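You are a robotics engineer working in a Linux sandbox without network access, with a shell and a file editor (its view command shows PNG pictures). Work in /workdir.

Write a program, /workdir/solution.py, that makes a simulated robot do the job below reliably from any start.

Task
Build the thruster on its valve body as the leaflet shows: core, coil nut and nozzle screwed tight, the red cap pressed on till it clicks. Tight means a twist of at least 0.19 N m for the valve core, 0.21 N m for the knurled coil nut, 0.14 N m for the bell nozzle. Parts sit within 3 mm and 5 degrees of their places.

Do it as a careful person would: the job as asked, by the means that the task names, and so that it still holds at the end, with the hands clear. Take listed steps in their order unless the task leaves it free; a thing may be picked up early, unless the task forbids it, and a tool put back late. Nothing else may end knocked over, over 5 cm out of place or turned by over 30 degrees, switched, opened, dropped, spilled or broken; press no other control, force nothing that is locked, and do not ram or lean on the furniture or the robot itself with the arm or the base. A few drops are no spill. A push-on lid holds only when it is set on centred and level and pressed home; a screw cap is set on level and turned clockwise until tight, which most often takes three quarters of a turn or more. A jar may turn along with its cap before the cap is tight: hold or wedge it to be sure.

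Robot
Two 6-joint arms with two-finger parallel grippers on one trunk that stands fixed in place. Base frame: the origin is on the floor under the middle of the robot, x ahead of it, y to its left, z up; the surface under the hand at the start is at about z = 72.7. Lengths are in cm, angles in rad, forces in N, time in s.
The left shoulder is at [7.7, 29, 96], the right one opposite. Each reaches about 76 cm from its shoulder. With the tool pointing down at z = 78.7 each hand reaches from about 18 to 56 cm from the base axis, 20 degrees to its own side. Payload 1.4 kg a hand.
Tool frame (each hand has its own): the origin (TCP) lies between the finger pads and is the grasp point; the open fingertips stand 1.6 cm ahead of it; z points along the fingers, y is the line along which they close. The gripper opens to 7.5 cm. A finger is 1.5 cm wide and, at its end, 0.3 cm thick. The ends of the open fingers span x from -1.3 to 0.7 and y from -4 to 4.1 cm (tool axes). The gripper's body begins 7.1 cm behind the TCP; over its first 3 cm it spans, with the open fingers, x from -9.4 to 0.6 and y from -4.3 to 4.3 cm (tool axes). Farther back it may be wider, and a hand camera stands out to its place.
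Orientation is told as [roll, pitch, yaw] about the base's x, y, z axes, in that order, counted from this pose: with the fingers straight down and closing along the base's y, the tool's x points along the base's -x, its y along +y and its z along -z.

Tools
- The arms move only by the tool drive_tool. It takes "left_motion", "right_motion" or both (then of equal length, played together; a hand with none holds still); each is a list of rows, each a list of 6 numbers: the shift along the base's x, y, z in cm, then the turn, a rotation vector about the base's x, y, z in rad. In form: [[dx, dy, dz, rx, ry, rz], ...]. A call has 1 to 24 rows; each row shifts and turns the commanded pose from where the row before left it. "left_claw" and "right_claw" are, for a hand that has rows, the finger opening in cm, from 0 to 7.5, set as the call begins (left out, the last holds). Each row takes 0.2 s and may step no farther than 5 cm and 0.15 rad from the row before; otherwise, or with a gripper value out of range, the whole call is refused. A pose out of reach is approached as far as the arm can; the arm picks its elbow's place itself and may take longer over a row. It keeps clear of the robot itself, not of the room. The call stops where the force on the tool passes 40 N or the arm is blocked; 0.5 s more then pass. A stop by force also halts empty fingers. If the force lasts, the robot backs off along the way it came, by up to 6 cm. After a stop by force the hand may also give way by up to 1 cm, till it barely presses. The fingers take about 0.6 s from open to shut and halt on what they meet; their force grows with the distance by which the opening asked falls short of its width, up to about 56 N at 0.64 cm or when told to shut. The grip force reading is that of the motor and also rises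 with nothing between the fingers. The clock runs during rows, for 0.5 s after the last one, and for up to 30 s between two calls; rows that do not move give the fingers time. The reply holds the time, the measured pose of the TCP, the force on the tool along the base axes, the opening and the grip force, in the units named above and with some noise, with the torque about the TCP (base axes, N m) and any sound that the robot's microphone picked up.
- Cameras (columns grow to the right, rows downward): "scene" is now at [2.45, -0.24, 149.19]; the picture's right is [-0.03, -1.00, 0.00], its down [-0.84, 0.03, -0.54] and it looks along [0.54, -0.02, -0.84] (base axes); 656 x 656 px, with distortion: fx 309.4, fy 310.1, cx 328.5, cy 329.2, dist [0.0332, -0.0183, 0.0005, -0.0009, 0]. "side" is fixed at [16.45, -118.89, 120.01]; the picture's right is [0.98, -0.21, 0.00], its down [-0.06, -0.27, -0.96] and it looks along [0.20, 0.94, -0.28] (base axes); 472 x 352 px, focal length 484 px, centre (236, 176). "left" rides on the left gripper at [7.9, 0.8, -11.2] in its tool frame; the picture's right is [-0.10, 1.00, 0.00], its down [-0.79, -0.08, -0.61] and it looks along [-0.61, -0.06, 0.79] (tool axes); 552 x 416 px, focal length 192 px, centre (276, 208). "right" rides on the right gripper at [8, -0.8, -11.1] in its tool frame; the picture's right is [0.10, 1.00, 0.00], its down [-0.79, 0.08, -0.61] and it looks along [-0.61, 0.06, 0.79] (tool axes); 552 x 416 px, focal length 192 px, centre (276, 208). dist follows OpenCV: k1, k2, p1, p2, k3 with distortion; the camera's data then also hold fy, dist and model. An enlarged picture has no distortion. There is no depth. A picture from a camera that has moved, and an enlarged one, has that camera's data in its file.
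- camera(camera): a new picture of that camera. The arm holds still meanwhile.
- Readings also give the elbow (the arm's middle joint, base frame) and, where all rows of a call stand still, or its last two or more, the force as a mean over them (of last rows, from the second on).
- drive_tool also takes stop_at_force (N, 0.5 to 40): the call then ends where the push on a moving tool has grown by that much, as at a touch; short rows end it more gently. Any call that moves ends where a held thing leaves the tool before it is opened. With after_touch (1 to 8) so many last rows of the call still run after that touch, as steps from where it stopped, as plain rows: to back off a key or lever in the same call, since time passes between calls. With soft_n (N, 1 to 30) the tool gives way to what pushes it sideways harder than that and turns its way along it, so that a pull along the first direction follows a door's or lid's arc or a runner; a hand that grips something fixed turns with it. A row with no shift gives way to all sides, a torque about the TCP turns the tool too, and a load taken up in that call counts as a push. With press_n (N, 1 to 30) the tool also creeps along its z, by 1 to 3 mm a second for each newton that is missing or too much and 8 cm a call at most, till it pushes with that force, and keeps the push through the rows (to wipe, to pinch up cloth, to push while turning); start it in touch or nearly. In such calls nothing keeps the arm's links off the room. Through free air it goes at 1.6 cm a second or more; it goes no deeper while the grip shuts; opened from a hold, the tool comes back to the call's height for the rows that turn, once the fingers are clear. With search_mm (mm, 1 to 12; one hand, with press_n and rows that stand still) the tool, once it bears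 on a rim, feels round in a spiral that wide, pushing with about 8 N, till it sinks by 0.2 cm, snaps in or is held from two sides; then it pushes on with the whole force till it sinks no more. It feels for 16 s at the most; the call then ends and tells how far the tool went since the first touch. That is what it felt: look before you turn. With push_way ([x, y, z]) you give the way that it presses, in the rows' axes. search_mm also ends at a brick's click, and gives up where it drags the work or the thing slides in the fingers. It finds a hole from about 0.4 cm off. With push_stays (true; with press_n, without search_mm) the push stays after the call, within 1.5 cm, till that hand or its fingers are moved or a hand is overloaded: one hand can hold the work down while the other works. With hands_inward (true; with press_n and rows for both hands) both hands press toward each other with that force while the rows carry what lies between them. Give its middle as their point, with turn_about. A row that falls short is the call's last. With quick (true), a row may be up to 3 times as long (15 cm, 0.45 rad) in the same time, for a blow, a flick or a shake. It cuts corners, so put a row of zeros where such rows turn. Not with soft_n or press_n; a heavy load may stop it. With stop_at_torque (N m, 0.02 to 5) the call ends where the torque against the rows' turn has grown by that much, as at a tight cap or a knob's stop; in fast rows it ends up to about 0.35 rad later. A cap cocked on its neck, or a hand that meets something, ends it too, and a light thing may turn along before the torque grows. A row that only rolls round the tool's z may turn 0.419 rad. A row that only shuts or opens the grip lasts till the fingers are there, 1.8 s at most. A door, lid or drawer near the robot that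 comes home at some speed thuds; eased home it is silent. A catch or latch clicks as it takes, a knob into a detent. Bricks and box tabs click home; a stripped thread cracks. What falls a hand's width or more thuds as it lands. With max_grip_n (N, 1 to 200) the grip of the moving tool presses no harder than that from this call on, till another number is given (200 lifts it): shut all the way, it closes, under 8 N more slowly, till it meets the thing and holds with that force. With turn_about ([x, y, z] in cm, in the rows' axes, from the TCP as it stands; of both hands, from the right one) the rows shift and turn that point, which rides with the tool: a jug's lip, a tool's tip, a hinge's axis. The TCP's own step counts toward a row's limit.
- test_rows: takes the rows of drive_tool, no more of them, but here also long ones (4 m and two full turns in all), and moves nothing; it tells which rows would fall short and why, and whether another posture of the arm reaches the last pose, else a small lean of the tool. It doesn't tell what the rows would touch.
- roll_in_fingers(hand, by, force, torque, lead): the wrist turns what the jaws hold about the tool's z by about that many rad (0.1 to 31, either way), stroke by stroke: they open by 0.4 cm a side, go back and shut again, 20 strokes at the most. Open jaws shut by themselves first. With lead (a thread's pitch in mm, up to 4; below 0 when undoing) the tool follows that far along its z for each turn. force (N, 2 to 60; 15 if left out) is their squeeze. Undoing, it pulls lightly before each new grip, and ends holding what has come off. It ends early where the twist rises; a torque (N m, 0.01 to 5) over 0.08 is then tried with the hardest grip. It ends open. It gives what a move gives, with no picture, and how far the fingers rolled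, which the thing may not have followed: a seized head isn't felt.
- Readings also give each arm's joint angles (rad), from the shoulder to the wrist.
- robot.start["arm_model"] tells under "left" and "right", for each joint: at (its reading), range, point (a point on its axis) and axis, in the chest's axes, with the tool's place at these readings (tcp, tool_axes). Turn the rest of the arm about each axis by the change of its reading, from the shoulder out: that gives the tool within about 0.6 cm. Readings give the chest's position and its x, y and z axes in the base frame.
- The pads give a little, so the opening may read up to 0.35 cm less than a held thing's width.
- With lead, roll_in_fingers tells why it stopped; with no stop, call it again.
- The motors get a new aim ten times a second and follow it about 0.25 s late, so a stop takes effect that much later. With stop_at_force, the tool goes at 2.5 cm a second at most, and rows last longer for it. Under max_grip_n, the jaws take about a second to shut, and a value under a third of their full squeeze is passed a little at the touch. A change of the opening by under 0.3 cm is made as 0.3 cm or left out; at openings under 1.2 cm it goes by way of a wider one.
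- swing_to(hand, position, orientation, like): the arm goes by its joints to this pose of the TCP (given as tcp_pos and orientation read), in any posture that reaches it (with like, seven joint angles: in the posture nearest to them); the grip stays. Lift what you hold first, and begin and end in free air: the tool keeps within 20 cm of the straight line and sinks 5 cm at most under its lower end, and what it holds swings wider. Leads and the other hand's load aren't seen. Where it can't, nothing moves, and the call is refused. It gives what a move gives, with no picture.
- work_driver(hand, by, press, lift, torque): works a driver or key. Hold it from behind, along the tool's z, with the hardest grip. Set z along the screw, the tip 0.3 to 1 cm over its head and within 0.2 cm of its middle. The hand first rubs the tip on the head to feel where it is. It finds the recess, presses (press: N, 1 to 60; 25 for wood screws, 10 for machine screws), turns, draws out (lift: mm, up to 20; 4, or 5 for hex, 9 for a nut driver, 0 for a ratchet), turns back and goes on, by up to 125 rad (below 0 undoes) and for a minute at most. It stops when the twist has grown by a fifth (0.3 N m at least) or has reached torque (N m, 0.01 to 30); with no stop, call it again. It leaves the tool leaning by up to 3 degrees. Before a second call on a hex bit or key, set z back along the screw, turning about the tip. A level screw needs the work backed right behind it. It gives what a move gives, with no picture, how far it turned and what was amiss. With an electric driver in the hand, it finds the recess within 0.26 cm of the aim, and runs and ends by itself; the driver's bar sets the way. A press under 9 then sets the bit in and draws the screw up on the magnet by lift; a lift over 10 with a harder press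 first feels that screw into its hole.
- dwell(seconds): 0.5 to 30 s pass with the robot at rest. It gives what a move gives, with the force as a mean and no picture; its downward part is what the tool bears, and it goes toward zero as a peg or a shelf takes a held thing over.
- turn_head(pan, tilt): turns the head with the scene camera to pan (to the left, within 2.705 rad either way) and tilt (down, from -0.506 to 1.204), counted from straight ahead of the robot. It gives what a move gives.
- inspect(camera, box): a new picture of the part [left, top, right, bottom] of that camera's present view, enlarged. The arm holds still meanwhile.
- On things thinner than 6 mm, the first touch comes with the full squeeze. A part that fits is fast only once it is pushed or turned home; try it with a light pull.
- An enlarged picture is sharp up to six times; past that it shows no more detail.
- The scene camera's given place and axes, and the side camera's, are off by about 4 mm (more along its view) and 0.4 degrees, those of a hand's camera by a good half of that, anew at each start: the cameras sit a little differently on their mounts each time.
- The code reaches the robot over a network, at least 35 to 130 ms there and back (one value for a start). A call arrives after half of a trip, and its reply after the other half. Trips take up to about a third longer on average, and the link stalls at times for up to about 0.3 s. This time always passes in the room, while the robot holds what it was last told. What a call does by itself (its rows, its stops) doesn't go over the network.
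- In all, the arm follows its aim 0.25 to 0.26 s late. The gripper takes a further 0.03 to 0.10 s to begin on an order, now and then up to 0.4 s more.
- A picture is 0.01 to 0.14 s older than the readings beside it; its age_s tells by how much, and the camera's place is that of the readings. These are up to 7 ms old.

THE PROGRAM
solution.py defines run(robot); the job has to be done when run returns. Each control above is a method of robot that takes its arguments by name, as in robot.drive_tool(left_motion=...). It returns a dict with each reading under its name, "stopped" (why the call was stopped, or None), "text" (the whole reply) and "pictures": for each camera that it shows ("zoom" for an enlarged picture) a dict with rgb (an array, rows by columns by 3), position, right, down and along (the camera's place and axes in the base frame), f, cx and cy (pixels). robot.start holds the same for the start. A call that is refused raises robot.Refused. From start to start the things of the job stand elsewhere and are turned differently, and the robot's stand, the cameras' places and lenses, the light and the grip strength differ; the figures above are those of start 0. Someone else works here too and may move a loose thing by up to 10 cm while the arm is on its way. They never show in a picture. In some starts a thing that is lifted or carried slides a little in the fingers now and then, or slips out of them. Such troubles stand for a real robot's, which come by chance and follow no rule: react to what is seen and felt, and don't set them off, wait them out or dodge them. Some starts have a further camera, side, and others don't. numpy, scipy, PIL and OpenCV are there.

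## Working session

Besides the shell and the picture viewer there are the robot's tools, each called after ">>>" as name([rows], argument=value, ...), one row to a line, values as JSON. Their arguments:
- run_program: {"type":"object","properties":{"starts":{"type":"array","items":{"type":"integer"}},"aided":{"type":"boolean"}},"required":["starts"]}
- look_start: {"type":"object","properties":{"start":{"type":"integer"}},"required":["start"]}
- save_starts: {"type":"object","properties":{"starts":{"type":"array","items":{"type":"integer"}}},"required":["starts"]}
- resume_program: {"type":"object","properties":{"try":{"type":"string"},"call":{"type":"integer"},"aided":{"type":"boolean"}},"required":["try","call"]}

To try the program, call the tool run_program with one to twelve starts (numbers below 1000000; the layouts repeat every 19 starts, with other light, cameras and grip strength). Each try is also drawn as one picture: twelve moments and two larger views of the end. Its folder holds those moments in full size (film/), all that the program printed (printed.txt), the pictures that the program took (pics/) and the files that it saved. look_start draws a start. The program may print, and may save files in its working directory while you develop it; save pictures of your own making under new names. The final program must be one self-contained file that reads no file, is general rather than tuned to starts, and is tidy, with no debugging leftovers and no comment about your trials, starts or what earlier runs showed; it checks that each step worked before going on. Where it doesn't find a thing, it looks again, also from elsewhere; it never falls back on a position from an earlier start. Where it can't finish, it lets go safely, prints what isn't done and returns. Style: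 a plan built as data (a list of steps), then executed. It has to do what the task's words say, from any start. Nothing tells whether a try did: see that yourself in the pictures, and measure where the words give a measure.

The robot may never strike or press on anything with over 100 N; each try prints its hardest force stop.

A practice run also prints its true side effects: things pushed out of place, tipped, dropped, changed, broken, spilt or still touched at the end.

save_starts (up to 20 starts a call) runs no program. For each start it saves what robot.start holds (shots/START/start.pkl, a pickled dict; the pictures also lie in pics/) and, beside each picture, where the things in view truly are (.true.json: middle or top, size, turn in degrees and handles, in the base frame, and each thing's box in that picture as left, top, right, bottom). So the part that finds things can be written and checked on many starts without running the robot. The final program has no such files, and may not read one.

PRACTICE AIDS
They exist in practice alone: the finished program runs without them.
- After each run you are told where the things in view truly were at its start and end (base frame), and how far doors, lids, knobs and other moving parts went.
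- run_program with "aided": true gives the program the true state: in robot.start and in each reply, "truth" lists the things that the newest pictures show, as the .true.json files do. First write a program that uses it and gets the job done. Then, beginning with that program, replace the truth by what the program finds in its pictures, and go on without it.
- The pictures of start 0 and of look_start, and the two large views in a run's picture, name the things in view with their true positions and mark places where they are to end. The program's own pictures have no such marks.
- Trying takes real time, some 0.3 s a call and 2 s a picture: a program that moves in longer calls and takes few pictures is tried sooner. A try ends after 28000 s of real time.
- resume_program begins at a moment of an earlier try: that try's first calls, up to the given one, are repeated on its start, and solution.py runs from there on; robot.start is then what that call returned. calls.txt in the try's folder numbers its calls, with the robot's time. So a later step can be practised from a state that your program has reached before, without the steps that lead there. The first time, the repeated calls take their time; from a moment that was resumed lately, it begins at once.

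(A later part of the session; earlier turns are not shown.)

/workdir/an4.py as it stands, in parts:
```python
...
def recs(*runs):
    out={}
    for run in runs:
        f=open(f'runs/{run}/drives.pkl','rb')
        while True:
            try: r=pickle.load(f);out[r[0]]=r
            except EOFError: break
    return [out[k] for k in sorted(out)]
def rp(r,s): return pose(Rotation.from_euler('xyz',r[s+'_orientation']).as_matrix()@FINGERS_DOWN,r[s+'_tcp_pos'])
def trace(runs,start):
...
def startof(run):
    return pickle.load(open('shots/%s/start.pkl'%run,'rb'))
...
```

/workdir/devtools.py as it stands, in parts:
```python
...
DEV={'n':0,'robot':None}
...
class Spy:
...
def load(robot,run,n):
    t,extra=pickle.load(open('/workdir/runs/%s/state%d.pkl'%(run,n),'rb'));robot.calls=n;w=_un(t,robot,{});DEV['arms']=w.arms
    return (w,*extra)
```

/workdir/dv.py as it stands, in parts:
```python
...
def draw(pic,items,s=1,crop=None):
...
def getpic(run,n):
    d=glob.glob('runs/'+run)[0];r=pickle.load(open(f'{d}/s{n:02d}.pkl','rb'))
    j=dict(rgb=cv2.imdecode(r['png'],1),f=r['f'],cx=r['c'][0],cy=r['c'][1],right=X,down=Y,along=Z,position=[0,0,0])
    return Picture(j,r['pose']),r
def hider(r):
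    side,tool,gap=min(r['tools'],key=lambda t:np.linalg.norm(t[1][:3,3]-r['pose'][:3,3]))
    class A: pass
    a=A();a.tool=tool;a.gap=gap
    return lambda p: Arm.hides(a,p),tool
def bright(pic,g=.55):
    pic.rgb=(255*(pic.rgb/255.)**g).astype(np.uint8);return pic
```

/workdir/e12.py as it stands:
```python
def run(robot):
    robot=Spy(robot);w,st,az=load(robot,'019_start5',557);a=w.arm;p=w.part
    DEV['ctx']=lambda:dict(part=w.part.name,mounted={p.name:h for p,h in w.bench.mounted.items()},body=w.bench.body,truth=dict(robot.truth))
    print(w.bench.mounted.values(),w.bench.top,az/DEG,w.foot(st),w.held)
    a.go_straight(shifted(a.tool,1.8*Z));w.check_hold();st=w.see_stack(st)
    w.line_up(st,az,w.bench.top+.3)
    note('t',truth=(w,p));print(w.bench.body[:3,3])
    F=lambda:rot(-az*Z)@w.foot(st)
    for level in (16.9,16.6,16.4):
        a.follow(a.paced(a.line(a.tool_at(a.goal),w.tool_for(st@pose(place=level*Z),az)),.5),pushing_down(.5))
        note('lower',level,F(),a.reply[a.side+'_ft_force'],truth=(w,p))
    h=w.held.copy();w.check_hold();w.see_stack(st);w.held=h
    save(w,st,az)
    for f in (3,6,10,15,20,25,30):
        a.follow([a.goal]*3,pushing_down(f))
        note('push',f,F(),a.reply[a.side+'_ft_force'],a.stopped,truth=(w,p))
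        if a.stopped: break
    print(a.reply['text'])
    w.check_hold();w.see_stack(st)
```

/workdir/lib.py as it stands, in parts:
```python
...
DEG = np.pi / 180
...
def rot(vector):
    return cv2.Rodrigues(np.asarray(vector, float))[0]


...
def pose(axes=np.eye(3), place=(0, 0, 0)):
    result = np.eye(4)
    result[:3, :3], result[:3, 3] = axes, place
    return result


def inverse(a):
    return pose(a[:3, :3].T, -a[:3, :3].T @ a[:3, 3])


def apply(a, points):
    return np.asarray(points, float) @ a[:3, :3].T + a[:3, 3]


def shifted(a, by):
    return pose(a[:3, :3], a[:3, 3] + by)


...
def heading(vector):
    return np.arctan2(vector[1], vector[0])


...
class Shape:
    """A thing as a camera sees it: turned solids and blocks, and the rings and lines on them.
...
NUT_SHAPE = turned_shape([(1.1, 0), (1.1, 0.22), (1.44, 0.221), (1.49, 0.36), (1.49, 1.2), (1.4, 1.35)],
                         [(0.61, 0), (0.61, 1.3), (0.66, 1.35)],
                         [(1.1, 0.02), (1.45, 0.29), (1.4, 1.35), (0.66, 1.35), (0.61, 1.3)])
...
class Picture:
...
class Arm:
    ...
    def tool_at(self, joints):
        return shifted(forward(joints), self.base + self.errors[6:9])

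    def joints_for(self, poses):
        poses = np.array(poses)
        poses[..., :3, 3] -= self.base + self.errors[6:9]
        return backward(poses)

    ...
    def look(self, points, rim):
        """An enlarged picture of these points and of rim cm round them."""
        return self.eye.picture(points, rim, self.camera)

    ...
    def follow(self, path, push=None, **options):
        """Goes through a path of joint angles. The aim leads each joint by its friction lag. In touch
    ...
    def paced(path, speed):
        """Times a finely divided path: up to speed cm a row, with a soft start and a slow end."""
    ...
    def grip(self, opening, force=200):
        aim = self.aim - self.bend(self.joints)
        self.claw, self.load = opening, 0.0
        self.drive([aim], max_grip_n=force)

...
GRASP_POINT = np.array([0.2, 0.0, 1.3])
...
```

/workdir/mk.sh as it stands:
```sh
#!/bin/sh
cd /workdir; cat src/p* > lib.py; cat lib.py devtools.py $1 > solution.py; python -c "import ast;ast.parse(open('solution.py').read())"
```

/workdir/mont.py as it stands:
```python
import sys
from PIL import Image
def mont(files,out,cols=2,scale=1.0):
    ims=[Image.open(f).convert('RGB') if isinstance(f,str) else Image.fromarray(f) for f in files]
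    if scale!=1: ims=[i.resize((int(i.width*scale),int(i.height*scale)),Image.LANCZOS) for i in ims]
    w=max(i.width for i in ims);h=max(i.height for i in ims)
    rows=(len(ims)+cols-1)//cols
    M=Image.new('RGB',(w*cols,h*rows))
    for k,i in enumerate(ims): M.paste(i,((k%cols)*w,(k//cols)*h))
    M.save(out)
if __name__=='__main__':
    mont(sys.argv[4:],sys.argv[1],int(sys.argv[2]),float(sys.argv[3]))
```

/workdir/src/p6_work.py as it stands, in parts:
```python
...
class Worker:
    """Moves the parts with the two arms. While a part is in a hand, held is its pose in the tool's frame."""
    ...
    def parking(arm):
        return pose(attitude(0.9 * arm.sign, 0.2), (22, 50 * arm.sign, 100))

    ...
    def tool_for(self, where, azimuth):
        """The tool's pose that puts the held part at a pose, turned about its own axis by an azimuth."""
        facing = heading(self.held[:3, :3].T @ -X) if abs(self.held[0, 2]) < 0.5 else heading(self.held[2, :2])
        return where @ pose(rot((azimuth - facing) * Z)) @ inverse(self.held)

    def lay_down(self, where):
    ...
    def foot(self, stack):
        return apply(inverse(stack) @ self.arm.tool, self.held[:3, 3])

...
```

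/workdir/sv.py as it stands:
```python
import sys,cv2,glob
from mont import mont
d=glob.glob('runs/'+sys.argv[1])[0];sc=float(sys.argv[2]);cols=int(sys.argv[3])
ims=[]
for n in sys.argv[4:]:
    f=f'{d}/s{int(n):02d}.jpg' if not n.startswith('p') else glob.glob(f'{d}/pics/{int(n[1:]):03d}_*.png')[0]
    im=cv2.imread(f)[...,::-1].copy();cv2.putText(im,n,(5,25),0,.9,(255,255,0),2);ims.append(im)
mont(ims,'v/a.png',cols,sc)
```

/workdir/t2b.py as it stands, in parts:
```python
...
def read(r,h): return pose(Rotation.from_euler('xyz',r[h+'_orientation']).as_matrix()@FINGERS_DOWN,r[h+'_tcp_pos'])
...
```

```bash
cd /workdir && export OMP_NUM_THREADS=1 OPENBLAS_NUM_THREADS=1 && cat > an5.py <<'EOF'
from an4 import *
runs=sys.argv[3:]
for d in trace(runs,startof(runs[0].split('start')[1])):
    if int(sys.argv[1])<=d['n']<=int(sys.argv[2]):
        f=lambda v:' '.join('%4.0f'%x for x in v*1e3)
        print(d['n'],d['s'][0],'%2d'%(len(d['aims'])-1),'daim',f(d['aims'][-1]-d['aims'][0]),'| dq',f(d['q']-d['q0']),'| lag',f(d['aims'][-1]-d['q']),'S' if d['r']['stopped'] else '')
EOF
python an5.py 550 572 018_start5 019_start5 025_start5; python sv.py 025_start5 0.8 2 3 4
```

```text
550 l  2 daim   -0    6    5  -29   10   55 | dq   -0   -1    2  -11   -1   19 | lag    9  -27   -0  -14  -69  -24 
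551 l  2 daim    0    2   -4   65    1  -46 | dq    1    1   -2   14   -2  -14 | lag    9  -26   -2   37  -66  -56 
552 l  2 daim   -0   -0    0  -62   -1    6 | dq   -1   -2    2  -13    2   -1 | lag   10  -24   -4  -12  -69  -49 
554 l  2 daim  -22   51   53  -32   66   54 | dq   -8    3   35  -23   28   25 | lag   -4   23   15  -21  -30  -20 
555 l  2 daim   14  -12  -13   -2  -81  -70 | dq    4   -1    1  -18  -38  -36 | lag    7   12    1   -6  -73  -54 
556 l  2 daim    0   -0   -0   63    9  -13 | dq   -1    1   -4   20    2  -14 | lag    8   10    4   37  -65  -54 
557 l  2 daim   -0    0   -3  -59   -1    7 | dq    0    1    0   -8    1    2 | lag    8   10    2  -14  -67  -49 
558 l  3 daim    0  -52 -109  135   -0   -0 | dq    1  -12  -75   76   -1   -1 | lag    7  -30  -32   44  -66  -48 
559 l  2 daim    0   -3   24  -21   -0   -0 | dq   -8   13  103 -108   46   57 | lag   15  -46 -112  132 -111 -105 
560 l  2 daim   11  -27 -153  116  -12    0 | dq    3   -7  -21   24    3    1 | lag   22  -65 -243  224 -127 -106 
561 l  2 daim   -0   59   47  -25    0  -23 | dq    4   13  -78   82  -49  -72 | lag   18  -19 -119  117  -77  -57 
562 l  2 daim   -0   17   -7   -3    1    9 | dq    0   21   -8   -0   -1   -2 | lag   18  -23 -118  114  -76  -46 
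563 l  2 daim   -0    8    0   -1    0   -0 | dq   -0    3    2   -2    0    0 | lag   18  -18 -121  115  -76  -46 
564 l  2 daim   -0    9    1   -3    0   -0 | dq   -0   15   -5   -0    1    1 | lag   18  -24 -114  112  -76  -47 
566 l  7 daim  -21 -124  160 -161  114  124 | dq  -11  -52  109 -101   77  104 | lag    8  -96  -63   52  -39  -26 
567 l  2 daim   11  -25 -152  115  -20   -4 | dq    8    5  -42   32  -38  -36 | lag   11 -125 -173  136  -21    5 
568 l  1 daim   -0   -3   17  -14    0    0 | dq   -9   -9   50  -41   42   40 | lag   19 -119 -207  164  -62  -35 
569 l  2 daim    2    5    6  -85   -1  -28 | dq   10   20  -43   48  -74  -98 | lag   11 -135 -157   31   11   35 
570 l  1 daim   -0   -2   11   -9    0    0 | dq  -10  -21   46  -54   75   98 | lag   22 -116 -192   76  -64  -63 
571 l  2 daim   -1  -22   34    4    2    7 | dq    9   21  -48   53  -74 -105 | lag   12 -159 -111   27   12   50 
```

View /workdir/v/a.png

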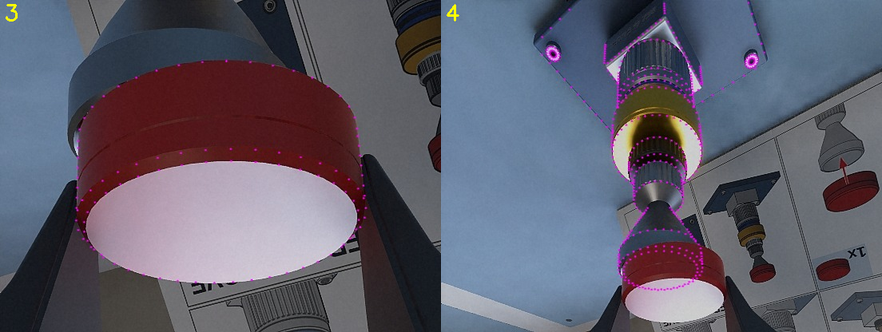

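```bash
cd /workdir && export OMP_NUM_THREADS=1 OPENBLAS_NUM_THREADS=1 && python - <<'EOF'
s=open('an4.py').read()
s=s.replace("""        f=open(f'runs/{run}/drives.pkl','rb')
        while True:
            try: r=pickle.load(f);out[r[0]]=r
""","""        f=open(f'runs/{run}/drives.pkl','rb');first=True
        while True:
            try:
                r=pickle.load(f)
                if first: out={k:v for k,v in out.items() if k<r[0]};first=False
                out[r[0]]=r
""")
open('an4.py','w').write(s)
EOF
python an5.py 530 572 018_start5 019_start5 025_start5; grep -n . runs/025_start5/calls.txt | tail -35 | head -14 | cut -c1-200
```

```text
530 l  1 daim    0    0   -0    0    0    0 | dq   10   -0   10   -3   -3  -30 | lag   14  -31   27  -32  -76  -56 
531 l  4 daim  -11  -42 -117  178   62   48 | dq   -4  -26  -82  125   29   20 | lag    7  -48   -7   21  -44  -28 
534 l 22 daim 1525 -450   47  999 -297 -283 | dq 1498 -465   13 1036 -262 -233 | lag   33  -33   27  -16  -78  -78 
537 l 16 daim -580  542  347 -1154  211  367 | dq -557  503  361 -1116  176  321 | lag   10    6   13  -55  -44  -32 
539 l  5 daim   48  136   82 -188  -75  -56 | dq   32  129   58 -190  -35  -19 | lag   26   13   37  -52  -84  -68 
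540 l  2 daim   -4  -12  -10  -10    8   -8 | dq   -2   -1    0   -5    1  -12 | lag   24    3   26  -57  -76  -65 
541 l  2 daim   -0    0    0   -2    0    5 | dq   -0    0   -1    2    2    2 | lag   24    3   28  -60  -78  -61 
542 l  1 daim    0    0    0    0    0    0 | dq    0    0    1  -14   -1   -2 | lag   24    2   27  -46  -77  -59 
543 l  4 daim   -0 -152  -63  183   -0    1 | dq   -1 -101  -43  129   -0    2 | lag   25  -49    7    8  -76  -61 
545 l 18 daim -926  207 -992  788 -215 -326 | dq -909  196 -998  810 -217 -330 | lag    7  -38   13  -14  -74  -57 
548 l  3 daim   29  -16   78  -72   47   47 | dq   27  -10   65  -61   10   14 | lag    9  -44   25  -25  -37  -25 
549 l  2 daim   -0   -6  -20   24  -78  -69 | dq    0  -16    9   -6  -36  -34 | lag    9  -34   -3    4  -79  -60 
550 l  2 daim   -0    6    5  -29   10   55 | dq   -0   -1    2  -11   -1   19 | lag    9  -27   -0  -14  -69  -24 
551 l  2 daim    0    2   -4   65    1  -46 | dq    1    1   -2   14   -2  -14 | lag    9  -26   -2   37  -66  -56 
552 l  2 daim   -0   -0    0  -62   -1    6 | dq   -1   -2    2  -13    2   -1 | lag   10  -24   -4  -12  -69  -49 
554 l  2 daim  -22   51   53  -32   66   54 | dq   -8    3   35  -23   28   25 | lag   -4   23   15  -21  -30  -20 
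555 l  2 daim   14  -12  -13   -2  -81  -70 | dq    4   -1    1  -18  -38  -36 | lag    7   12    1   -6  -73  -54 
556 l  2 daim    0   -0   -0   63    9  -13 | dq   -1    1   -4   20    2  -14 | lag    8   10    4   37  -65  -54 
557 l  2 daim   -0    0   -3  -59   -1    7 | dq    0    1    0   -8    1    2 | lag    8   10    2  -14  -67  -49 
558 l  3 daim    0  -52 -109  135   -0   -0 | dq    1  -12  -75   76   -1   -1 | lag    7  -30  -32   44  -66  -48 
561 l  2 daim   -0   83    9  -12    1  -22 | dq   -1   19    4   -3   -0  -14 | lag    7   34  -27   35  -65  -56 
562 l  2 daim   -0   20  -12   -1    0    9 | dq    0   21   -8   -0   -1   -2 | lag    7   32  -32   35  -64  -45 
563 l  2 daim   -0   10   -3   -0    0   -0 | dq   -0    3    2   -2    0    0 | lag    7   39  -37   37  -64  -45 
564 l  2 daim   -0   11   -3   -1    0   -0 | dq   -0   15   -5   -0    1    1 | lag    7   36  -35   36  -64  -46 
566 l  7 daim  -18 -125  163 -161  106  128 | dq  -11  -52  109 -101   77  104 | lag   -0  -38   19  -25  -36  -22 
568 l  1 daim   -0    1   10  -11    0    0 | dq   -1   -4    9  -10    4    4 | lag    0  -32   20  -26  -39  -26 
570 l  1 daim   -0    1    6   -7    0    0 | dq   -0   -1    2   -6    1   -0 | lag    1  -31   24  -28  -40  -26 
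555:555 955.6 s drive_tool
556:556 956.6 s drive_tool
557:557 957.6 s drive_tool
558:558 958.8 s drive_tool
559:559 958.9 s inspect
560:560 959.2 s inspect
561:561 960.5 s drive_tool
562:562 961.6 s drive_tool
563:563 962.6 s drive_tool
564:564 963.6 s drive_tool
565:565 963.8 s inspect
566:566 965.8 s drive_tool
567:567 965.9 s inspect
568:568 966.8 s drive_tool
```

```bash
cd /workdir && python - <<'EOF'
s=open('src/p6_work.py').read()
s=s.replace("""        facing = heading(self.held[:3, :3].T @ -X) if abs(self.held[0, 2]) < 0.5 else heading(self.held[2, :2])
        return where @ pose(rot((azimuth - facing) * Z)) @ inverse(self.held)
""","""        return where @ pose(rot((azimuth + np.pi / 2 - heading(self.held[1])) * Z)) @ inverse(self.held)

    def foot_to(self, point):
        \"\"\"The tool's pose that shifts the held part's foot to a point.\"\"\"
        tool = self.arm.tool_at(self.arm.goal)
        return shifted(tool, point - apply(tool, self.held[:3, 3]))
""")
open('src/p6_work.py','w').write(s)
s=open('e12.py').read()
s=s.replace("w.tool_for(st@pose(place=level*Z),az)","w.foot_to(apply(st,level*Z))").replace("print(w.bench.mounted.values(),w.bench.top,az/DEG,w.foot(st),w.held)","").replace("    print(a.reply['text'])\n","")
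open('e12.py','w').write(s)
EOF
./mk.sh e12.py
```

```text
(no output)
```

>>> resume_program(try="019_start5", call=557, aided=true)

```text
start 5: the program crashed; ended at 977 s after 30 calls; force stops 1, the hardest at 40 N; side effects: th cap is still touched; picture: runs/026_start5/film.png
truly, at the start (base frame, cm): sintered gas filter middle [25.1, 12.6, 74.0], turned -83.0 degrees; solenoid coil middle [54.4, 24.8, 74.1], turned 119.0 degrees; coil shield middle [54.2, -30.0, 73.6], turned 93.0 degrees; valve core middle [40.9, -18.4, 74.8], turned 116.0 degrees; knurled coil nut middle [30.2, 0.1, 73.4], turned -103.0 degrees; bell nozzle middle [48.3, -7.2, 74.3], turned 123.0 degrees; nozzle dust cap middle [42.9, 45.5, 73.5], turned 14.0 degrees; mirror segment middle [39.0, -57.0, 73.5], turned -96.0 degrees; mirror segment middle [47.5, -57.0, 73.5], turned -76.0 degrees; mirror segment middle [39.0, -66.0, 73.5], turned -70.0 degrees; mirror segment middle [47.5, -66.0, 73.5], turned -87.0 degrees; leaflet middle [71.5, 12.9, 86.0], turned -89.0 degrees
truly, at the end (base frame, cm): solenoid coil middle [52.0, 4.0, 80.8], turned -77.0 degrees; coil shield middle [52.0, 4.0, 81.6], turned 21.0 degrees; valve core middle [52.0, 4.0, 80.7], turned -130.0 degrees; knurled coil nut middle [52.0, 4.0, 83.2], turned 13.0 degrees; bell nozzle middle [52.0, 4.0, 86.9], turned -154.0 degrees; nozzle dust cap middle [52.0, 4.0, 89.4], turned -64.0 degrees; leaflet middle [71.5, 12.9, 86.0], turned -89.0 degrees; mirror segment middle [39.0, -57.0, 73.5], turned -96.0 degrees; mirror segment middle [39.0, -66.0, 73.5], turned -70.0 degrees; mirror segment middle [47.5, -57.0, 73.5], turned -76.0 degrees; mirror segment middle [47.5,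 -66.0, 73.5], turned -87.0 degrees
559@959 hold 0.58 0.60 0.60 [0.35 0.08 1.27] [0.23 0.62 -0.14] <01>
560@959 stack 0.67 [0.26 -0.07 0.06 -0.33 -0.56 0.28] foot [-0.01 -0.06 19.67] <02>
561@960 step 18.50 [-0.17 0.01 18.77]
562@962 step 18.05 [-0.12 0.02 17.87]
563@963 step 17.60 [-0.09 0.02 17.73]
564@964 step 17.20 [-0.04 0.02 17.15]
564@964 settled [-0.04 0.02 17.15]
565@964 t T [52.1, 4.0, 90.9] y-63.0 t2
[51.79  3.53 72.7 ]
567@965 lower 16.90 [-0.11 0.02 16.61] [-0.10 0.00 0.50] T [52.0, 4.1, 90.3] y-63.0 t2
569@966 lower 16.60 [-0.08 0.02 16.33] [0.00 -0.40 1.60] T [52.0, 4.1, 90.1] y-63.0 t2
571@966 lower 16.40 [-0.06 0.02 16.14] [-0.40 -0.80 1.70] T [52.0, 4.1, 89.9] y-63.0 t2
572@966 hold 0.61 0.61 0.61 [0.36 0.08 1.26] [0.06 -0.34 -0.03] <03>
573@966 stack 0.63 [0.11 0.00 -0.04 -0.29 -0.44 0.22] foot [0.07 -0.01 16.25] <04>
STATE 573
575@968 push 3 [-0.05 0.01 15.74] [-1.10 -0.10 4.20] T [52.0, 4.0, 89.6] y-64.0 t2
577@970 push 6 [-0.08 0.01 15.63] [0.40 -0.10 5.10] T [52.0, 4.0, 89.5] y-64.0 t2
579@971 push 10 [-0.13 0.01 15.45] [-0.10 0.10 11.00] T [52.0, 4.0, 89.5] y-63.0 t1
   SOUND heard: snap
581@972 push 15 [-0.23 -0.01 14.92] [1.00 -0.60 14.70] T [52.0, 4.0, 89.4] y-64.0 t0
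583@974 push 20 [-0.45 -0.01 14.04] [0.50 -1.90 15.90] T [52.0, 4.0, 89.4] y-64.0 t0
585@975 push 25 [-0.61 -0.01 13.64] [1.10 -0.30 19.70] T [52.0, 4.0, 89.4] y-63.0 t0
587@977 push 30 [-5.38 -0.12 8.07] [-0.20 0.20 3.20] stopped in row 3 (left hand): the force on the tool passed its limit at 40 N (the readings are from after the stop); the commanded pose is now the measured one T [52.0, 4.0, 89.4] y-64.0 t0
Traceback (most recent call last):
  File "solution.py", line 1375, in run
    w.check_hold();w.see_stack(st)
    ~~~~~~~~~~~~^^
  File "solution.py", line 1128, in check_hold
    raise Trouble("the %s is not in the hand" % part.name)
<run_path>.Trouble: the cap is not in the hand
```

```bash
cd /workdir && export OMP_NUM_THREADS=1 OPENBLAS_NUM_THREADS=1 && python - <<'EOF'
from an4 import *
for r in recs('026_start5'):
    if r[0] in (578,580): print(r[0],{k:v for k,v in r[2].items() if 'right' not in k and 'chest' not in k})
EOF
```

```text
578 {'stopped': None, 'time_s': 971.1, 'left_tcp_pos': [51.68, 3.68, 91.3], 'left_orientation': [-0.117, -0.55, -0.504], 'left_ft_force': [-0.1, 0.1, 11.0], 'left_mean force': [0.34, -0.27, 10.3], 'left_torque': [0.03, 0.04, -0.02], 'left_finger_gap': 4.49, 'left_grasp_force': 14.1, 'left_joint angles': [0.483, 0.693, 0.0, 1.21, 0.691, 1.443, -0.017], 'left_elbow': [22.68, 21.2, 116.29], "left joints allow a turn about the tool's z of": [2.094, -2.094], 'head pan, tilt': [0.175, 0.956]}
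580 {'stopped': None, 'time_s': 972.4, 'left_tcp_pos': [51.6, 3.7, 90.77], 'left_orientation': [-0.119, -0.545, -0.505], 'left_ft_force': [1.0, -0.6, 14.7], 'left_mean force': [0.34, -1.19, 14.46], 'left_torque': [0.11, -0.01, 0.04], 'left_finger_gap': 4.49, 'left_grasp_force': 14.9, 'left_joint angles': [0.483, 0.696, 0.0, 1.223, 0.679, 1.442, -0.017], 'left_elbow': [22.8, 21.2, 116.29], "left joints allow a turn about the tool's z of": [2.094, -2.094], 'head pan, tilt': [0.175, 0.956], 'heard': 'snap'}
```

```bash
cd /workdir && export OMP_NUM_THREADS=1 OPENBLAS_NUM_THREADS=1 && python - <<'EOF'
from dv import *
np.set_printoptions(suppress=True,precision=2,linewidth=200)
for run in ('017_start5','018_start2','018_start5','019_start5'):
    out=[]
    for f in sorted(glob.glob(f'runs/{run}/s[0-9]*.pkl')):
        r=pickle.load(open(f,'rb'));out.append(f[-6:-4]+':'+r['what']+('/'+r['ctx']['part'][-4:] if r.get('ctx') else ''))
    print(run,' '.join(out))
t=json.load(open(glob.glob('shots/5/pics/*scene*.true.json')[0]))
for x in (t if isinstance(t,list) else t['things']): print(x['name'],x.get('size'))
EOF
```

```text
017_start5 01:hover 02:hold 03:hold 04:stack 05:stack 06:hover 07:hold 08:hold 09:stack 10:stack 11:hover 12:hold 13:hold 14:stack 15:stack 16:hover 17:hold 18:hold 19:stack 20:stack 21:hover 22:hold 23:hold 24:stack 25:stack
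018_start2 01:hover/lter 02:hold/lter 03:hold/lter 04:stack/lter 05:stack/lter 06:hold/lter 07:stack/lter 08:after/lter 09:hover/core 10:hold/core 11:hover/core 12:hold/core 13:hold/core 14:stack/core 15:stack/core 16:hold/core 17:stack/core 18:after/core 19:hover/coil 20:hold/coil 21:hold/coil 22:stack/coil 23:stack/coil 24:hold/coil 25:stack/coil 26:after/coil 27:hover/ield 28:hold/ield 29:hold/ield 30:stack/ield 31:stack/ield 32:hold/ield 33:stack/ield 34:after/ield 35:hover/ nut 36:hold/ nut 37:hold/ nut 38:stack/ nut 39:stack/ nut
018_start5 01:hover/lter 02:hold/lter 03:hold/lter 04:stack/lter 05:stack/lter 06:hold/lter 07:stack/lter 08:after/lter 09:hover/core 10:hold/core 11:hold/core 12:stack/core 13:stack/core 14:hold/core 15:stack/core 16:after/core 17:hover/coil 18:hover/coil 19:hold/coil 20:hold/coil 21:stack/coil 22:stack/coil 23:hold/coil 24:stack/coil 25:after/coil 26:hover/ield 27:hold/ield 28:hold/ield 29:stack/ield 30:stack/ield 31:hold/ield 32:stack/ield 33:after/ield 34:hover/ nut 35:hold/ nut 36:hold/ nut 37:stack/ nut 38:stack/ nut
019_start5 01:hold/ nut 02:stack/ nut 03:after/ nut 04:hover/zzle 05:hold/zzle 06:hover/zzle 07:hold/zzle 08:hold/zzle 09:stack/zzle 10:stack/zzle 11:hold/zzle 12:stack/zzle 13:after/zzle 14:hover/cap 15:hold/cap 16:hold/cap 17:stack/cap 18:stack/cap
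sintered gas filter [2.0, 2.0, 2.6]
solenoid coil [4.0, 4.0, 2.8]
coil shield [4.8, 4.8, 1.9]
valve core [4.2, 4.2, 9.1]
knurled coil nut [3.0, 3.0, 1.4]
bell nozzle [3.8, 3.8, 5.5]
nozzle dust cap [4.6, 4.6, 1.6]
mirror segment [5.0, 5.8, 1.6]
mirror segment [5.0, 5.8, 1.6]
mirror segment [5.0, 5.8, 1.6]
mirror segment [5.0, 5.8, 1.6]
leaflet [42.0, 19.3, 26.5]
```

```bash
cd /workdir && export OMP_NUM_THREADS=1 OPENBLAS_NUM_THREADS=1 && python - <<'EOF'
from dv import *
ims=[]
for run,n in (('018_start2',35),('018_start2',36),('018_start2',37),('018_start5',34),('018_start5',35),('019_start5',1)):
    pic,r=getpic(run,n);h,tool=hider(r)
    ims.append(cv2.resize(draw(bright(pic,.5),[(NUT_SHAPE,inverse(pic.pose)@r['where'])],2,25),(600,450)))
mont(ims,'v/a.png',3,1)
EOF
```

```text
(no output)
```

View /workdir/v/a.png

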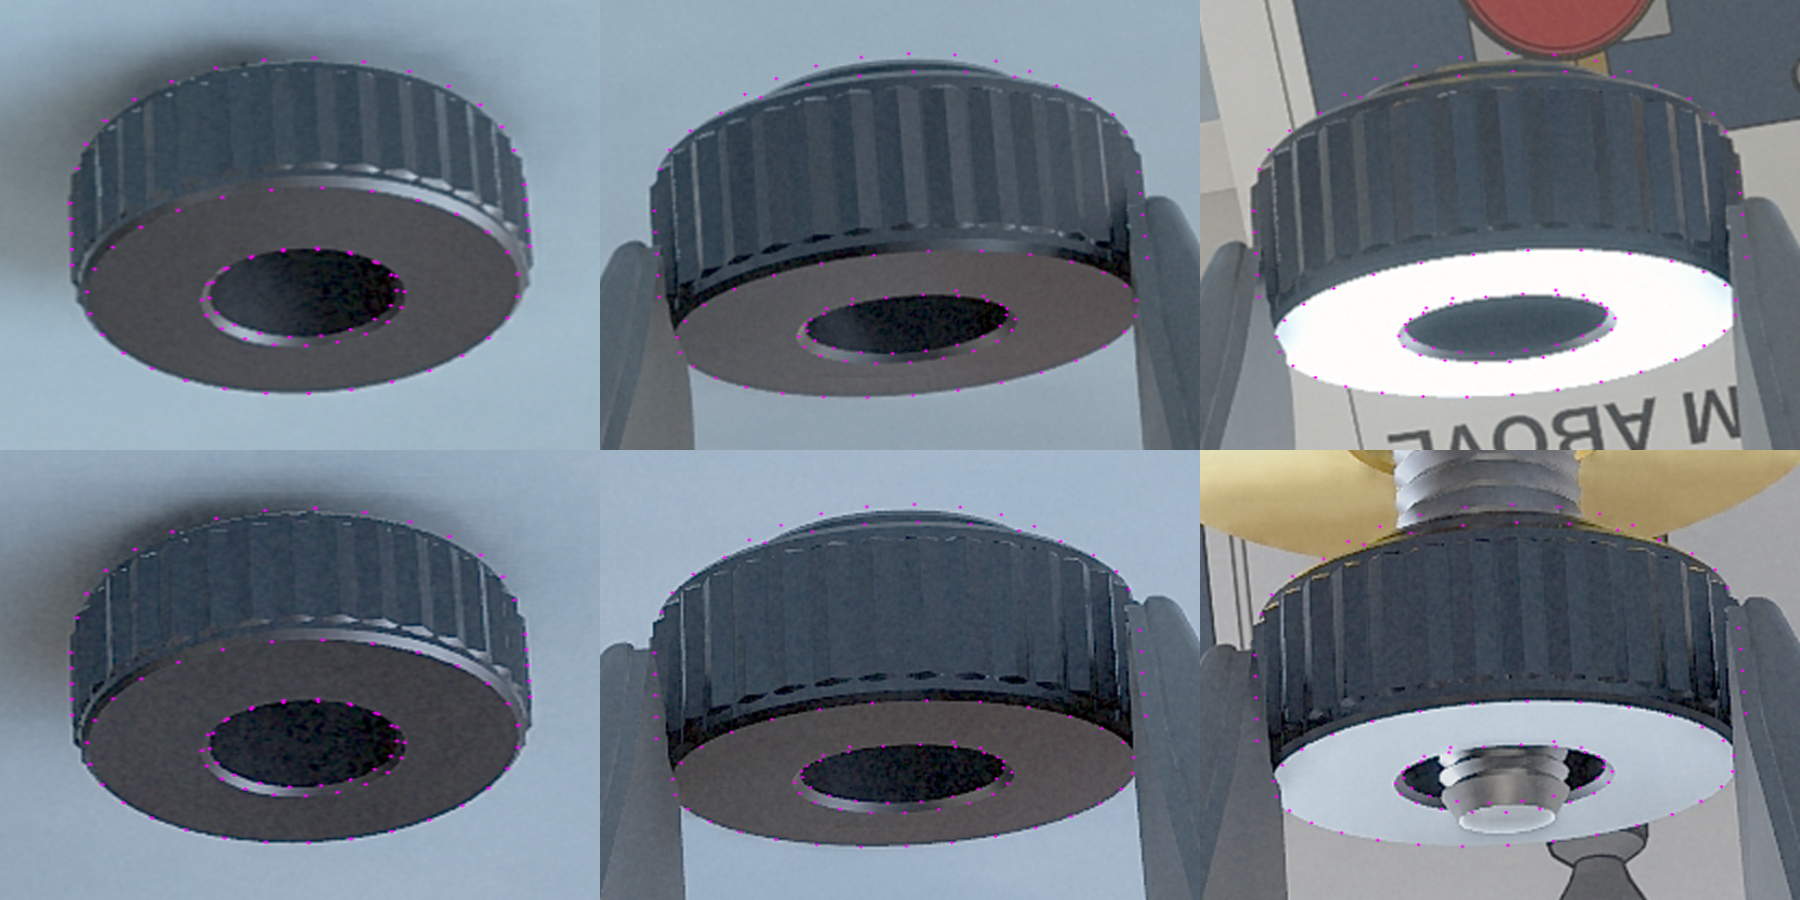

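```bash
cd /workdir && export OMP_NUM_THREADS=1 OPENBLAS_NUM_THREADS=1 && cat > an6.py <<'EOF'
from an4 import *
np.set_printoptions(precision=2)
runs=sys.argv[1:]
prev=None;line=''
for n,k,r,l in recs(*runs):
    s='left' if 'left_motion' in k else 'right'
    T=rp(r,s)
    if 'stop_at_torque' in k or (prev and 'stop_at_torque' in prev and 'max_grip_n' not in k):
        F=np.array(r[s+'_ft_force']);tq=np.array(r[s+'_torque'])
        arm=-(T[:3,:3]@GRASP_POINT)/100
        ta=tq+np.cross(arm,F)
        line+='%d%s %.2f/%.2f F%.0f,%.0f,%.0f | '%(n,'S' if r['stopped'] else ('' if 'stop_at_torque' in k else 'P'),tq[2],ta[2],*F)
    prev=k
print(line)
EOF
python an6.py 018_start5 019_start5; python an6.py 018_start2
```

```text
79 0.07/0.12 F-3,-5,0 | 84 0.08/0.12 F-2,-5,-0 | 89 0.10/0.15 F-3,-6,-0 | 94S -0.06/-0.06 F-2,-1,5 | 95P 0.08/0.11 F-1,-4,2 | 97 0.08/0.11 F0,-4,2 | 103 0.04/0.07 F-2,-4,-0 | 108S -0.10/-0.09 F-2,-2,5 | 109P 0.08/0.10 F-1,-3,3 | 111 0.06/0.09 F-0,-4,3 | 117S -0.13/-0.13 F-0,0,4 | 118P 0.06/0.10 F-3,-5,3 | 120 0.07/0.11 F-4,-5,3 | 126S -0.08/-0.09 F-1,-2,-0 | 127P 0.09/0.12 F4,0,2 | 129 0.08/0.12 F-1,-5,3 | 135 0.03/0.08 F-4,-5,1 | 139S -0.10/-0.10 F-1,-0,2 | 140P 0.75/0.79 F-2,-5,4 | 318 0.06/0.10 F-5,0,0 | 324 0.07/0.12 F-6,-1,-0 | 330 0.06/0.09 F-4,-1,0 | 336 0.04/0.08 F-5,-1,-1 | 342 0.03/0.06 F-4,-2,0 | 348 0.05/0.09 F-5,-1,-1 | 354 0.08/0.12 F-5,-2,0 | 360 0.06/0.10 F-5,-0,0 | 366 0.06/0.10 F-5,-1,1 | 372 0.14/0.18 F-4,-1,0 | 378 0.02/0.06 F-5,-2,0 | 384S -0.09/-0.11 F3,-0,3 | 386P 0.08/0.12 F-5,-2,-0 | 394S -0.27/-0.28 F-0,1,-2 | 396P 0.22/0.25 F2,-3,0 | 398 0.32/0.37 F-7,-1,-1 | 400P 0.30/0.35 F-6,-1,-1 | 408 0.10/0.13 F-4,-2,0 | 414 0.12/0.15 F-4,-1,0 | 420S -0.13/-0.13 F-0,0,-0 | 422P 0.46/0.49 F2,-4,1 | 477 0.04/0.08 F-4,-1,-1 | 483S -0.05/-0.06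 F2,-0,3 | 485P 0.11/0.15 F-4,-0,1 | 487 0.08/0.13 F-6,-1,1 | 495 0.05/0.10 F-6,-2,0 | 496 0.06/0.12 F-6,-1,-1 | 502 0.06/0.11 F-5,0,0 | 508 0.05/0.10 F-6,-0,-0 | 514 0.07/0.13 F-6,-0,1 | 520 0.03/0.08 F-6,-1,0 | 526S -0.30/-0.31 F-1,2,-0 | 528P 0.33/0.35 F1,-2,2 | 
124 0.07/0.11 F-3,-4,1 | 131S -0.09/-0.08 F-0,-1,4 | 132P 0.09/0.12 F-2,-4,3 | 134 0.04/0.08 F-2,-5,1 | 141S -0.10/-0.11 F-1,-0,-0 | 142P 0.11/0.12 F2,1,2 | 144 0.06/0.09 F-0,-4,2 | 151 0.06/0.08 F-0,-3,-0 | 156 0.04/0.09 F-2,-6,1 | 161 0.07/0.10 F-2,-4,0 | 166S -0.06/-0.07 F1,2,2 | 167P 0.06/0.09 F-1,-4,1 | 175S -0.03/-0.03 F-0,0,-0 | 176P 0.14/0.16 F4,2,-0 | 178S -0.24/-0.24 F3,3,0 | 179P 0.58/0.60 F0,-3,2 | 
```

```bash
cd /workdir && export OMP_NUM_THREADS=1 OPENBLAS_NUM_THREADS=1 && cat > e13.py <<'EOF'
def run(robot):
    robot=Spy(robot);w=Worker(robot);DEV['arms']=w.arms;out=[]
    for arm in w.arms:
        arm.follow(arm.paced(np.linspace(arm.joints, arm.joints_for(w.parking(arm)), 20), 4.6))
        for g in (7.5,4.0):
            arm.grip(g)
            pic=arm.look(apply(arm.tool,[(0,s*g/2,z) for s in(-1,1) for z in(1.6,-2)]),1.0)
            out.append(dict(side=arm.side,gap=arm.gap,lens=arm.lens,rgb=pic.rgb,f=pic.focal,c=pic.centre))
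    pickle.dump(out,open('fingers.pkl','wb'))
EOF
./mk.sh e13.py
```

```text
(no output)
```

>>> run_program(starts=[0,1,2,3,4,5,6,7], aided=true)

```text
start 0: the program ran to its end; ended at 12 s after 10 calls; force stops 0; side effects: none; picture: runs/027_start0/film.png
truly, at the start (base frame, cm): sintered gas filter middle [41.8, -2.9, 74.0], turned -90.0 degrees; solenoid coil middle [44.2, 27.9, 74.1], turned -119.0 degrees; coil shield middle [49.2, -34.7, 73.6], turned 83.0 degrees; valve core middle [56.0, -26.0, 74.8], turned 23.0 degrees; knurled coil nut middle [48.3, 0.0, 73.4], turned 86.0 degrees; bell nozzle middle [43.6, -15.6, 74.3], turned 139.0 degrees; nozzle dust cap middle [54.2, 26.4, 73.5], turned 47.0 degrees; leaflet middle [70.6, 7.8, 86.0], turned -85.0 degrees
truly, at the end (base frame, cm): sintered gas filter middle [41.8, -2.9, 74.0], turned -90.0 degrees; solenoid coil middle [44.2, 27.9, 74.1], turned -119.0 degrees; coil shield middle [49.2, -34.7, 73.6], turned 83.0 degrees; valve core middle [56.0, -26.0, 74.8], turned 23.0 degrees; knurled coil nut middle [48.3, 0.0, 73.4], turned 86.0 degrees; bell nozzle middle [43.6, -15.6, 74.3], turned 139.0 degrees; nozzle dust cap middle [54.2, 26.4, 73.5], turned 47.0 degrees; mirror segment middle [44.0, -67.0, 73.5], turned -96.0 degrees; mirror segment middle [44.0, -76.0, 73.5], turned -70.0 degrees; mirror segment middle [52.5, -67.0, 73.5], turned -76.0 degrees

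start 1: the program ran to its end; ended at 11 s after 10 calls; force stops 0; side effects: none; picture: runs/027_start1/film.png
truly, at the start (base frame, cm): sintered gas filter middle [29.2, -4.6, 74.0], turned 83.0 degrees; solenoid coil middle [54.0, 12.5, 74.1], turned 57.0 degrees; coil shield middle [57.9, -22.1, 73.6], turned 166.0 degrees; valve core middle [41.1, -17.0, 74.8], turned 112.0 degrees; knurled coil nut middle [50.2, -31.3, 73.4], turned -69.0 degrees; bell nozzle middle [52.6, 31.4, 74.3], turned 123.0 degrees; nozzle dust cap middle [42.7, 11.3, 73.5], turned -147.0 degrees
truly, at the end (base frame, cm): sintered gas filter middle [29.2, -4.6, 74.0], turned 83.0 degrees; solenoid coil middle [54.0, 12.5, 74.1], turned 57.0 degrees; coil shield middle [57.9, -22.1, 73.6], turned 166.0 degrees; valve core middle [41.1, -17.0, 74.8], turned 112.0 degrees; knurled coil nut middle [50.2, -31.3, 73.4], turned -69.0 degrees; bell nozzle middle [52.6, 31.4, 74.3], turned 123.0 degrees; nozzle dust cap middle [42.7, 11.3, 73.5], turned -147.0 degrees; mirror segment middle [39.0, -67.0, 73.5], turned -96.0 degrees; mirror segment middle [47.5, -67.0, 73.5], turned -76.0 degrees; mirror segment middle [39.0, -76.0, 73.5], turned -70.0 degrees

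start 2: the program ran to its end; ended at 11 s after 10 calls; force stops 0; side effects: none; picture: runs/027_start2/film.png
truly, at the start (base frame, cm): sintered gas filter middle [41.2, -9.3, 74.0], turned 153.0 degrees; solenoid coil middle [36.7, 30.4, 74.1], turned 166.0 degrees; coil shield middle [34.0, -15.0, 73.6], turned 53.0 degrees; valve core middle [25.6, -29.0, 74.8], turned -158.0 degrees; knurled coil nut middle [28.5, 3.5, 73.4], turned 171.0 degrees; bell nozzle middle [30.3, 9.7, 74.3], turned 51.0 degrees; nozzle dust cap middle [52.9, 33.5, 73.5], turned 151.0 degrees
truly, at the end (base frame, cm): sintered gas filter middle [41.2, -9.3, 74.0], turned 153.0 degrees; solenoid coil middle [36.7, 30.4, 74.1], turned 166.0 degrees; coil shield middle [34.0, -15.0, 73.6], turned 53.0 degrees; valve core middle [25.6, -29.0, 74.8], turned -158.0 degrees; knurled coil nut middle [28.5, 3.5, 73.4], turned 171.0 degrees; bell nozzle middle [30.3, 9.7, 74.3], turned 51.0 degrees; nozzle dust cap middle [52.9, 33.5, 73.5], turned 151.0 degrees; mirror segment middle [34.0, -57.0, 73.5], turned -96.0 degrees; mirror segment middle [34.0, -66.0, 73.5], turned -70.0 degrees; mirror segment middle [42.5, -57.0, 73.5], turned -76.0 degrees; mirror segment middle [42.5, -66.0, 73.5], turned -87.0 degrees

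start 3: the program ran to its end; ended at 11 s after 10 calls; force stops 0; side effects: none; picture: runs/027_start3/film.png
truly, at the start (base frame, cm): sintered gas filter middle [56.0, 38.9, 74.0], turned 116.0 degrees; solenoid coil middle [42.7, 29.6, 74.1], turned -87.0 degrees; coil shield middle [52.2, -15.5, 73.6], turned -148.0 degrees; valve core middle [31.9, -25.5, 74.8], turned -91.0 degrees; knurled coil nut middle [47.0, 3.4, 73.4], turned 123.0 degrees; bell nozzle middle [51.5, -4.7, 74.3], turned 95.0 degrees; nozzle dust cap middle [52.8, 26.0, 73.5], turned 124.0 degrees; mirror segment middle [44.0, -52.0, 73.5], turned -96.0 degrees; mirror segment middle [44.0, -61.0, 73.5], turned -70.0 degrees; mirror segment middle [52.5, -52.0, 73.5], turned -76.0 degrees; mirror segment middle [52.5, -61.0, 73.5], turned -87.0 degrees
truly, at the end (base frame, cm): sintered gas filter middle [56.0, 38.9, 74.0], turned 116.0 degrees; solenoid coil middle [42.7, 29.6, 74.1], turned -87.0 degrees; coil shield middle [52.2, -15.5, 73.6], turned -148.0 degrees; valve core middle [31.9, -25.5, 74.8], turned -91.0 degrees; knurled coil nut middle [47.0, 3.4, 73.4], turned 123.0 degrees; bell nozzle middle [51.5, -4.7, 74.3], turned 95.0 degrees; nozzle dust cap middle [52.8, 26.0, 73.5], turned 124.0 degrees; mirror segment middle [44.0, -52.0, 73.5], turned -96.0 degrees; mirror segment middle [44.0, -61.0, 73.5], turned -70.0 degrees; mirror segment middle [52.5, -52.0, 73.5], turned -76.0 degrees; mirror segment middle [52.5, -61.0, 73.5], turned -87.0 degrees

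start 4: the program ran to its end; ended at 12 s after 10 calls; force stops 0; side effects: none; picture: runs/027_start4/film.png
truly, at the start (base frame, cm): sintered gas filter middle [46.9, 14.4, 74.0], turned -141.0 degrees; solenoid coil middle [53.8, 21.5, 74.1], turned -162.0 degrees; coil shield middle [44.7, -19.9, 73.6], turned 133.0 degrees; valve core middle [39.8, 3.1, 74.8], turned 69.0 degrees; knurled coil nut middle [58.0, -28.3, 73.4], turned -170.0 degrees; bell nozzle middle [52.4, 46.6, 74.3], turned -141.0 degrees; nozzle dust cap middle [54.1, 31.4, 73.5], turned 48.0 degrees
truly, at the end (base frame, cm): sintered gas filter middle [46.9, 14.4, 74.0], turned -141.0 degrees; solenoid coil middle [53.8, 21.5, 74.1], turned -162.0 degrees; coil shield middle [44.7, -19.9, 73.6], turned 133.0 degrees; valve core middle [39.8, 3.1, 74.8], turned 69.0 degrees; knurled coil nut middle [58.0, -28.3, 73.4], turned -170.0 degrees; bell nozzle middle [52.4, 46.6, 74.3], turned -141.0 degrees; nozzle dust cap middle [54.1, 31.4, 73.5], turned 48.0 degrees; mirror segment middle [44.0, -52.0, 73.5], turned -96.0 degrees; mirror segment middle [44.0, -61.0, 73.5], turned -70.0 degrees; mirror segment middle [52.5, -52.0, 73.5], turned -76.0 degrees; mirror segment middle [52.5, -61.0, 73.5], turned -87.0 degrees

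start 5: the program ran to its end; ended at 11 s after 10 calls; force stops 0; side effects: none; picture: runs/027_start5/film.png
truly, at the start (base frame, cm): sintered gas filter middle [25.1, 12.6, 74.0], turned -83.0 degrees; solenoid coil middle [54.4, 24.8, 74.1], turned 119.0 degrees; coil shield middle [54.2, -30.0, 73.6], turned 93.0 degrees; valve core middle [40.9, -18.4, 74.8], turned 116.0 degrees; knurled coil nut middle [30.2, 0.1, 73.4], turned -103.0 degrees; bell nozzle middle [48.3, -7.2, 74.3], turned 123.0 degrees; nozzle dust cap middle [42.9, 45.5, 73.5], turned 14.0 degrees; mirror segment middle [39.0, -57.0, 73.5], turned -96.0 degrees; mirror segment middle [47.5, -57.0, 73.5], turned -76.0 degrees; mirror segment middle [39.0, -66.0, 73.5], turned -70.0 degrees; mirror segment middle [47.5, -66.0, 73.5], turned -87.0 degrees; leaflet middle [71.5, 12.9, 86.0], turned -89.0 degrees
truly, at the end (base frame, cm): sintered gas filter middle [25.1, 12.6, 74.0], turned -83.0 degrees; solenoid coil middle [54.4, 24.8, 74.1], turned 119.0 degrees; coil shield middle [54.2, -30.0, 73.6], turned 93.0 degrees; valve core middle [40.9, -18.4, 74.8], turned 116.0 degrees; knurled coil nut middle [30.2, 0.1, 73.4], turned -103.0 degrees; bell nozzle middle [48.3, -7.2, 74.3], turned 123.0 degrees; nozzle dust cap middle [42.9, 45.5, 73.5], turned 14.0 degrees; mirror segment middle [39.0, -57.0, 73.5], turned -96.0 degrees; mirror segment middle [39.0, -66.0, 73.5], turned -70.0 degrees; mirror segment middle [47.5, -57.0, 73.5], turned -76.0 degrees; mirror segment middle [47.5, -66.0, 73.5], turned -87.0 degrees

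start 6: the program ran to its end; ended at 11 s after 10 calls; force stops 0; side effects: none; picture: runs/027_start6/film.png
truly, at the start (base frame, cm): sintered gas filter middle [31.6, 24.3, 74.0], turned -96.0 degrees; solenoid coil middle [47.3, 5.9, 74.1], turned 91.0 degrees; coil shield middle [31.5, -14.1, 73.6], turned 53.0 degrees; valve core middle [23.4, -24.6, 74.8], turned 164.0 degrees; knurled coil nut middle [43.0, -15.5, 73.4], turned -129.0 degrees; bell nozzle middle [24.4, 10.8, 74.3], turned 178.0 degrees; nozzle dust cap middle [42.2, 23.0, 73.5], turned 97.0 degrees
truly, at the end (base frame, cm): sintered gas filter middle [31.6, 24.3, 74.0], turned -96.0 degrees; solenoid coil middle [47.3, 5.9, 74.1], turned 91.0 degrees; coil shield middle [31.5, -14.1, 73.6], turned 53.0 degrees; valve core middle [23.4, -24.6, 74.8], turned 164.0 degrees; knurled coil nut middle [43.0, -15.5, 73.4], turned -129.0 degrees; bell nozzle middle [24.4, 10.8, 74.3], turned 178.0 degrees; nozzle dust cap middle [42.2, 23.0, 73.5], turned 97.0 degrees; mirror segment middle [34.0, -67.0, 73.5], turned -96.0 degrees; mirror segment middle [42.5, -67.0, 73.5], turned -76.0 degrees; mirror segment middle [34.0, -76.0, 73.5], turned -70.0 degrees; mirror segment middle [42.5, -76.0, 73.5], turned -87.0 degrees

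start 7: the program ran to its end; ended at 11 s after 10 calls; force stops 0; side effects: none; picture: runs/027_start7/film.png
truly, at the start (base frame, cm): sintered gas filter middle [39.5, 24.7, 74.0], turned -126.0 degrees; solenoid coil middle [29.1, 38.8, 74.1], turned 141.0 degrees; coil shield middle [40.3, -6.0, 73.6], turned -38.0 degrees; valve core middle [34.1, 12.1, 74.8], turned -31.0 degrees; knurled coil nut middle [61.9, -13.1, 73.4], turned 171.0 degrees; bell nozzle middle [47.4, -5.5, 74.3], turned 156.0 degrees; nozzle dust cap middle [46.9, 16.5, 73.5], turned -30.0 degrees; leaflet middle [69.2, 20.2, 86.0], turned -92.0 degrees
truly, at the end (base frame, cm): sintered gas filter middle [39.5, 24.7, 74.0], turned -126.0 degrees; solenoid coil middle [29.1, 38.8, 74.1], turned 141.0 degrees; coil shield middle [40.3, -6.0, 73.6], turned -38.0 degrees; valve core middle [34.1, 12.1, 74.8], turned -31.0 degrees; knurled coil nut middle [61.9, -13.1, 73.4], turned 171.0 degrees; bell nozzle middle [47.4, -5.5, 74.3], turned 156.0 degrees; nozzle dust cap middle [46.9, 16.5, 73.5], turned -30.0 degrees; mirror segment middle [39.0, -57.0, 73.5], turned -96.0 degrees; mirror segment middle [39.0, -66.0, 73.5], turned -70.0 degrees; mirror segment middle [47.5, -57.0, 73.5], turned -76.0 degrees; mirror segment middle [47.5, -66.0, 73.5], turned -87.0 degrees
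```

```bash
cd /workdir && export OMP_NUM_THREADS=1 OPENBLAS_NUM_THREADS=1 && cat > t11.py <<'EOF'
from dv import *
def fingers(g):
    lines=[]
    for s in(-1,1):
        P=lambda x,z,t=0:(x,s*(g/2+t),z)
        lines+=[(P(.6,1.6),P(.6,-3)),(P(.6,1.6),P(-.7,1.6)),(P(-.7,1.6),P(-2.3,0)),(P(-2.3,0),P(-4,-2)),(P(.6,1.6,.3),P(.6,-3,1.68))]
    return Shape(lines=lines)
def fpic(r):
    return Picture(dict(rgb=r['rgb'],f=r['f'],cx=r['c'][0],cy=r['c'][1],right=X,down=Y,along=Z,position=[0,0,0]),r['lens'])
if __name__=='__main__':
    ims=[]
    for n in (0,1,2):
        for r in pickle.load(open(f'runs/027_start{n}/fingers.pkl','rb'))[:2]:
            p=fpic(r);ims.append(draw(bright(p,.6),[(fingers(r['gap']),inverse(r['lens']))],1.5))
    mont(ims,'v/a.png',2,1)
EOF
python t11.py
```

```text
(no output)
```

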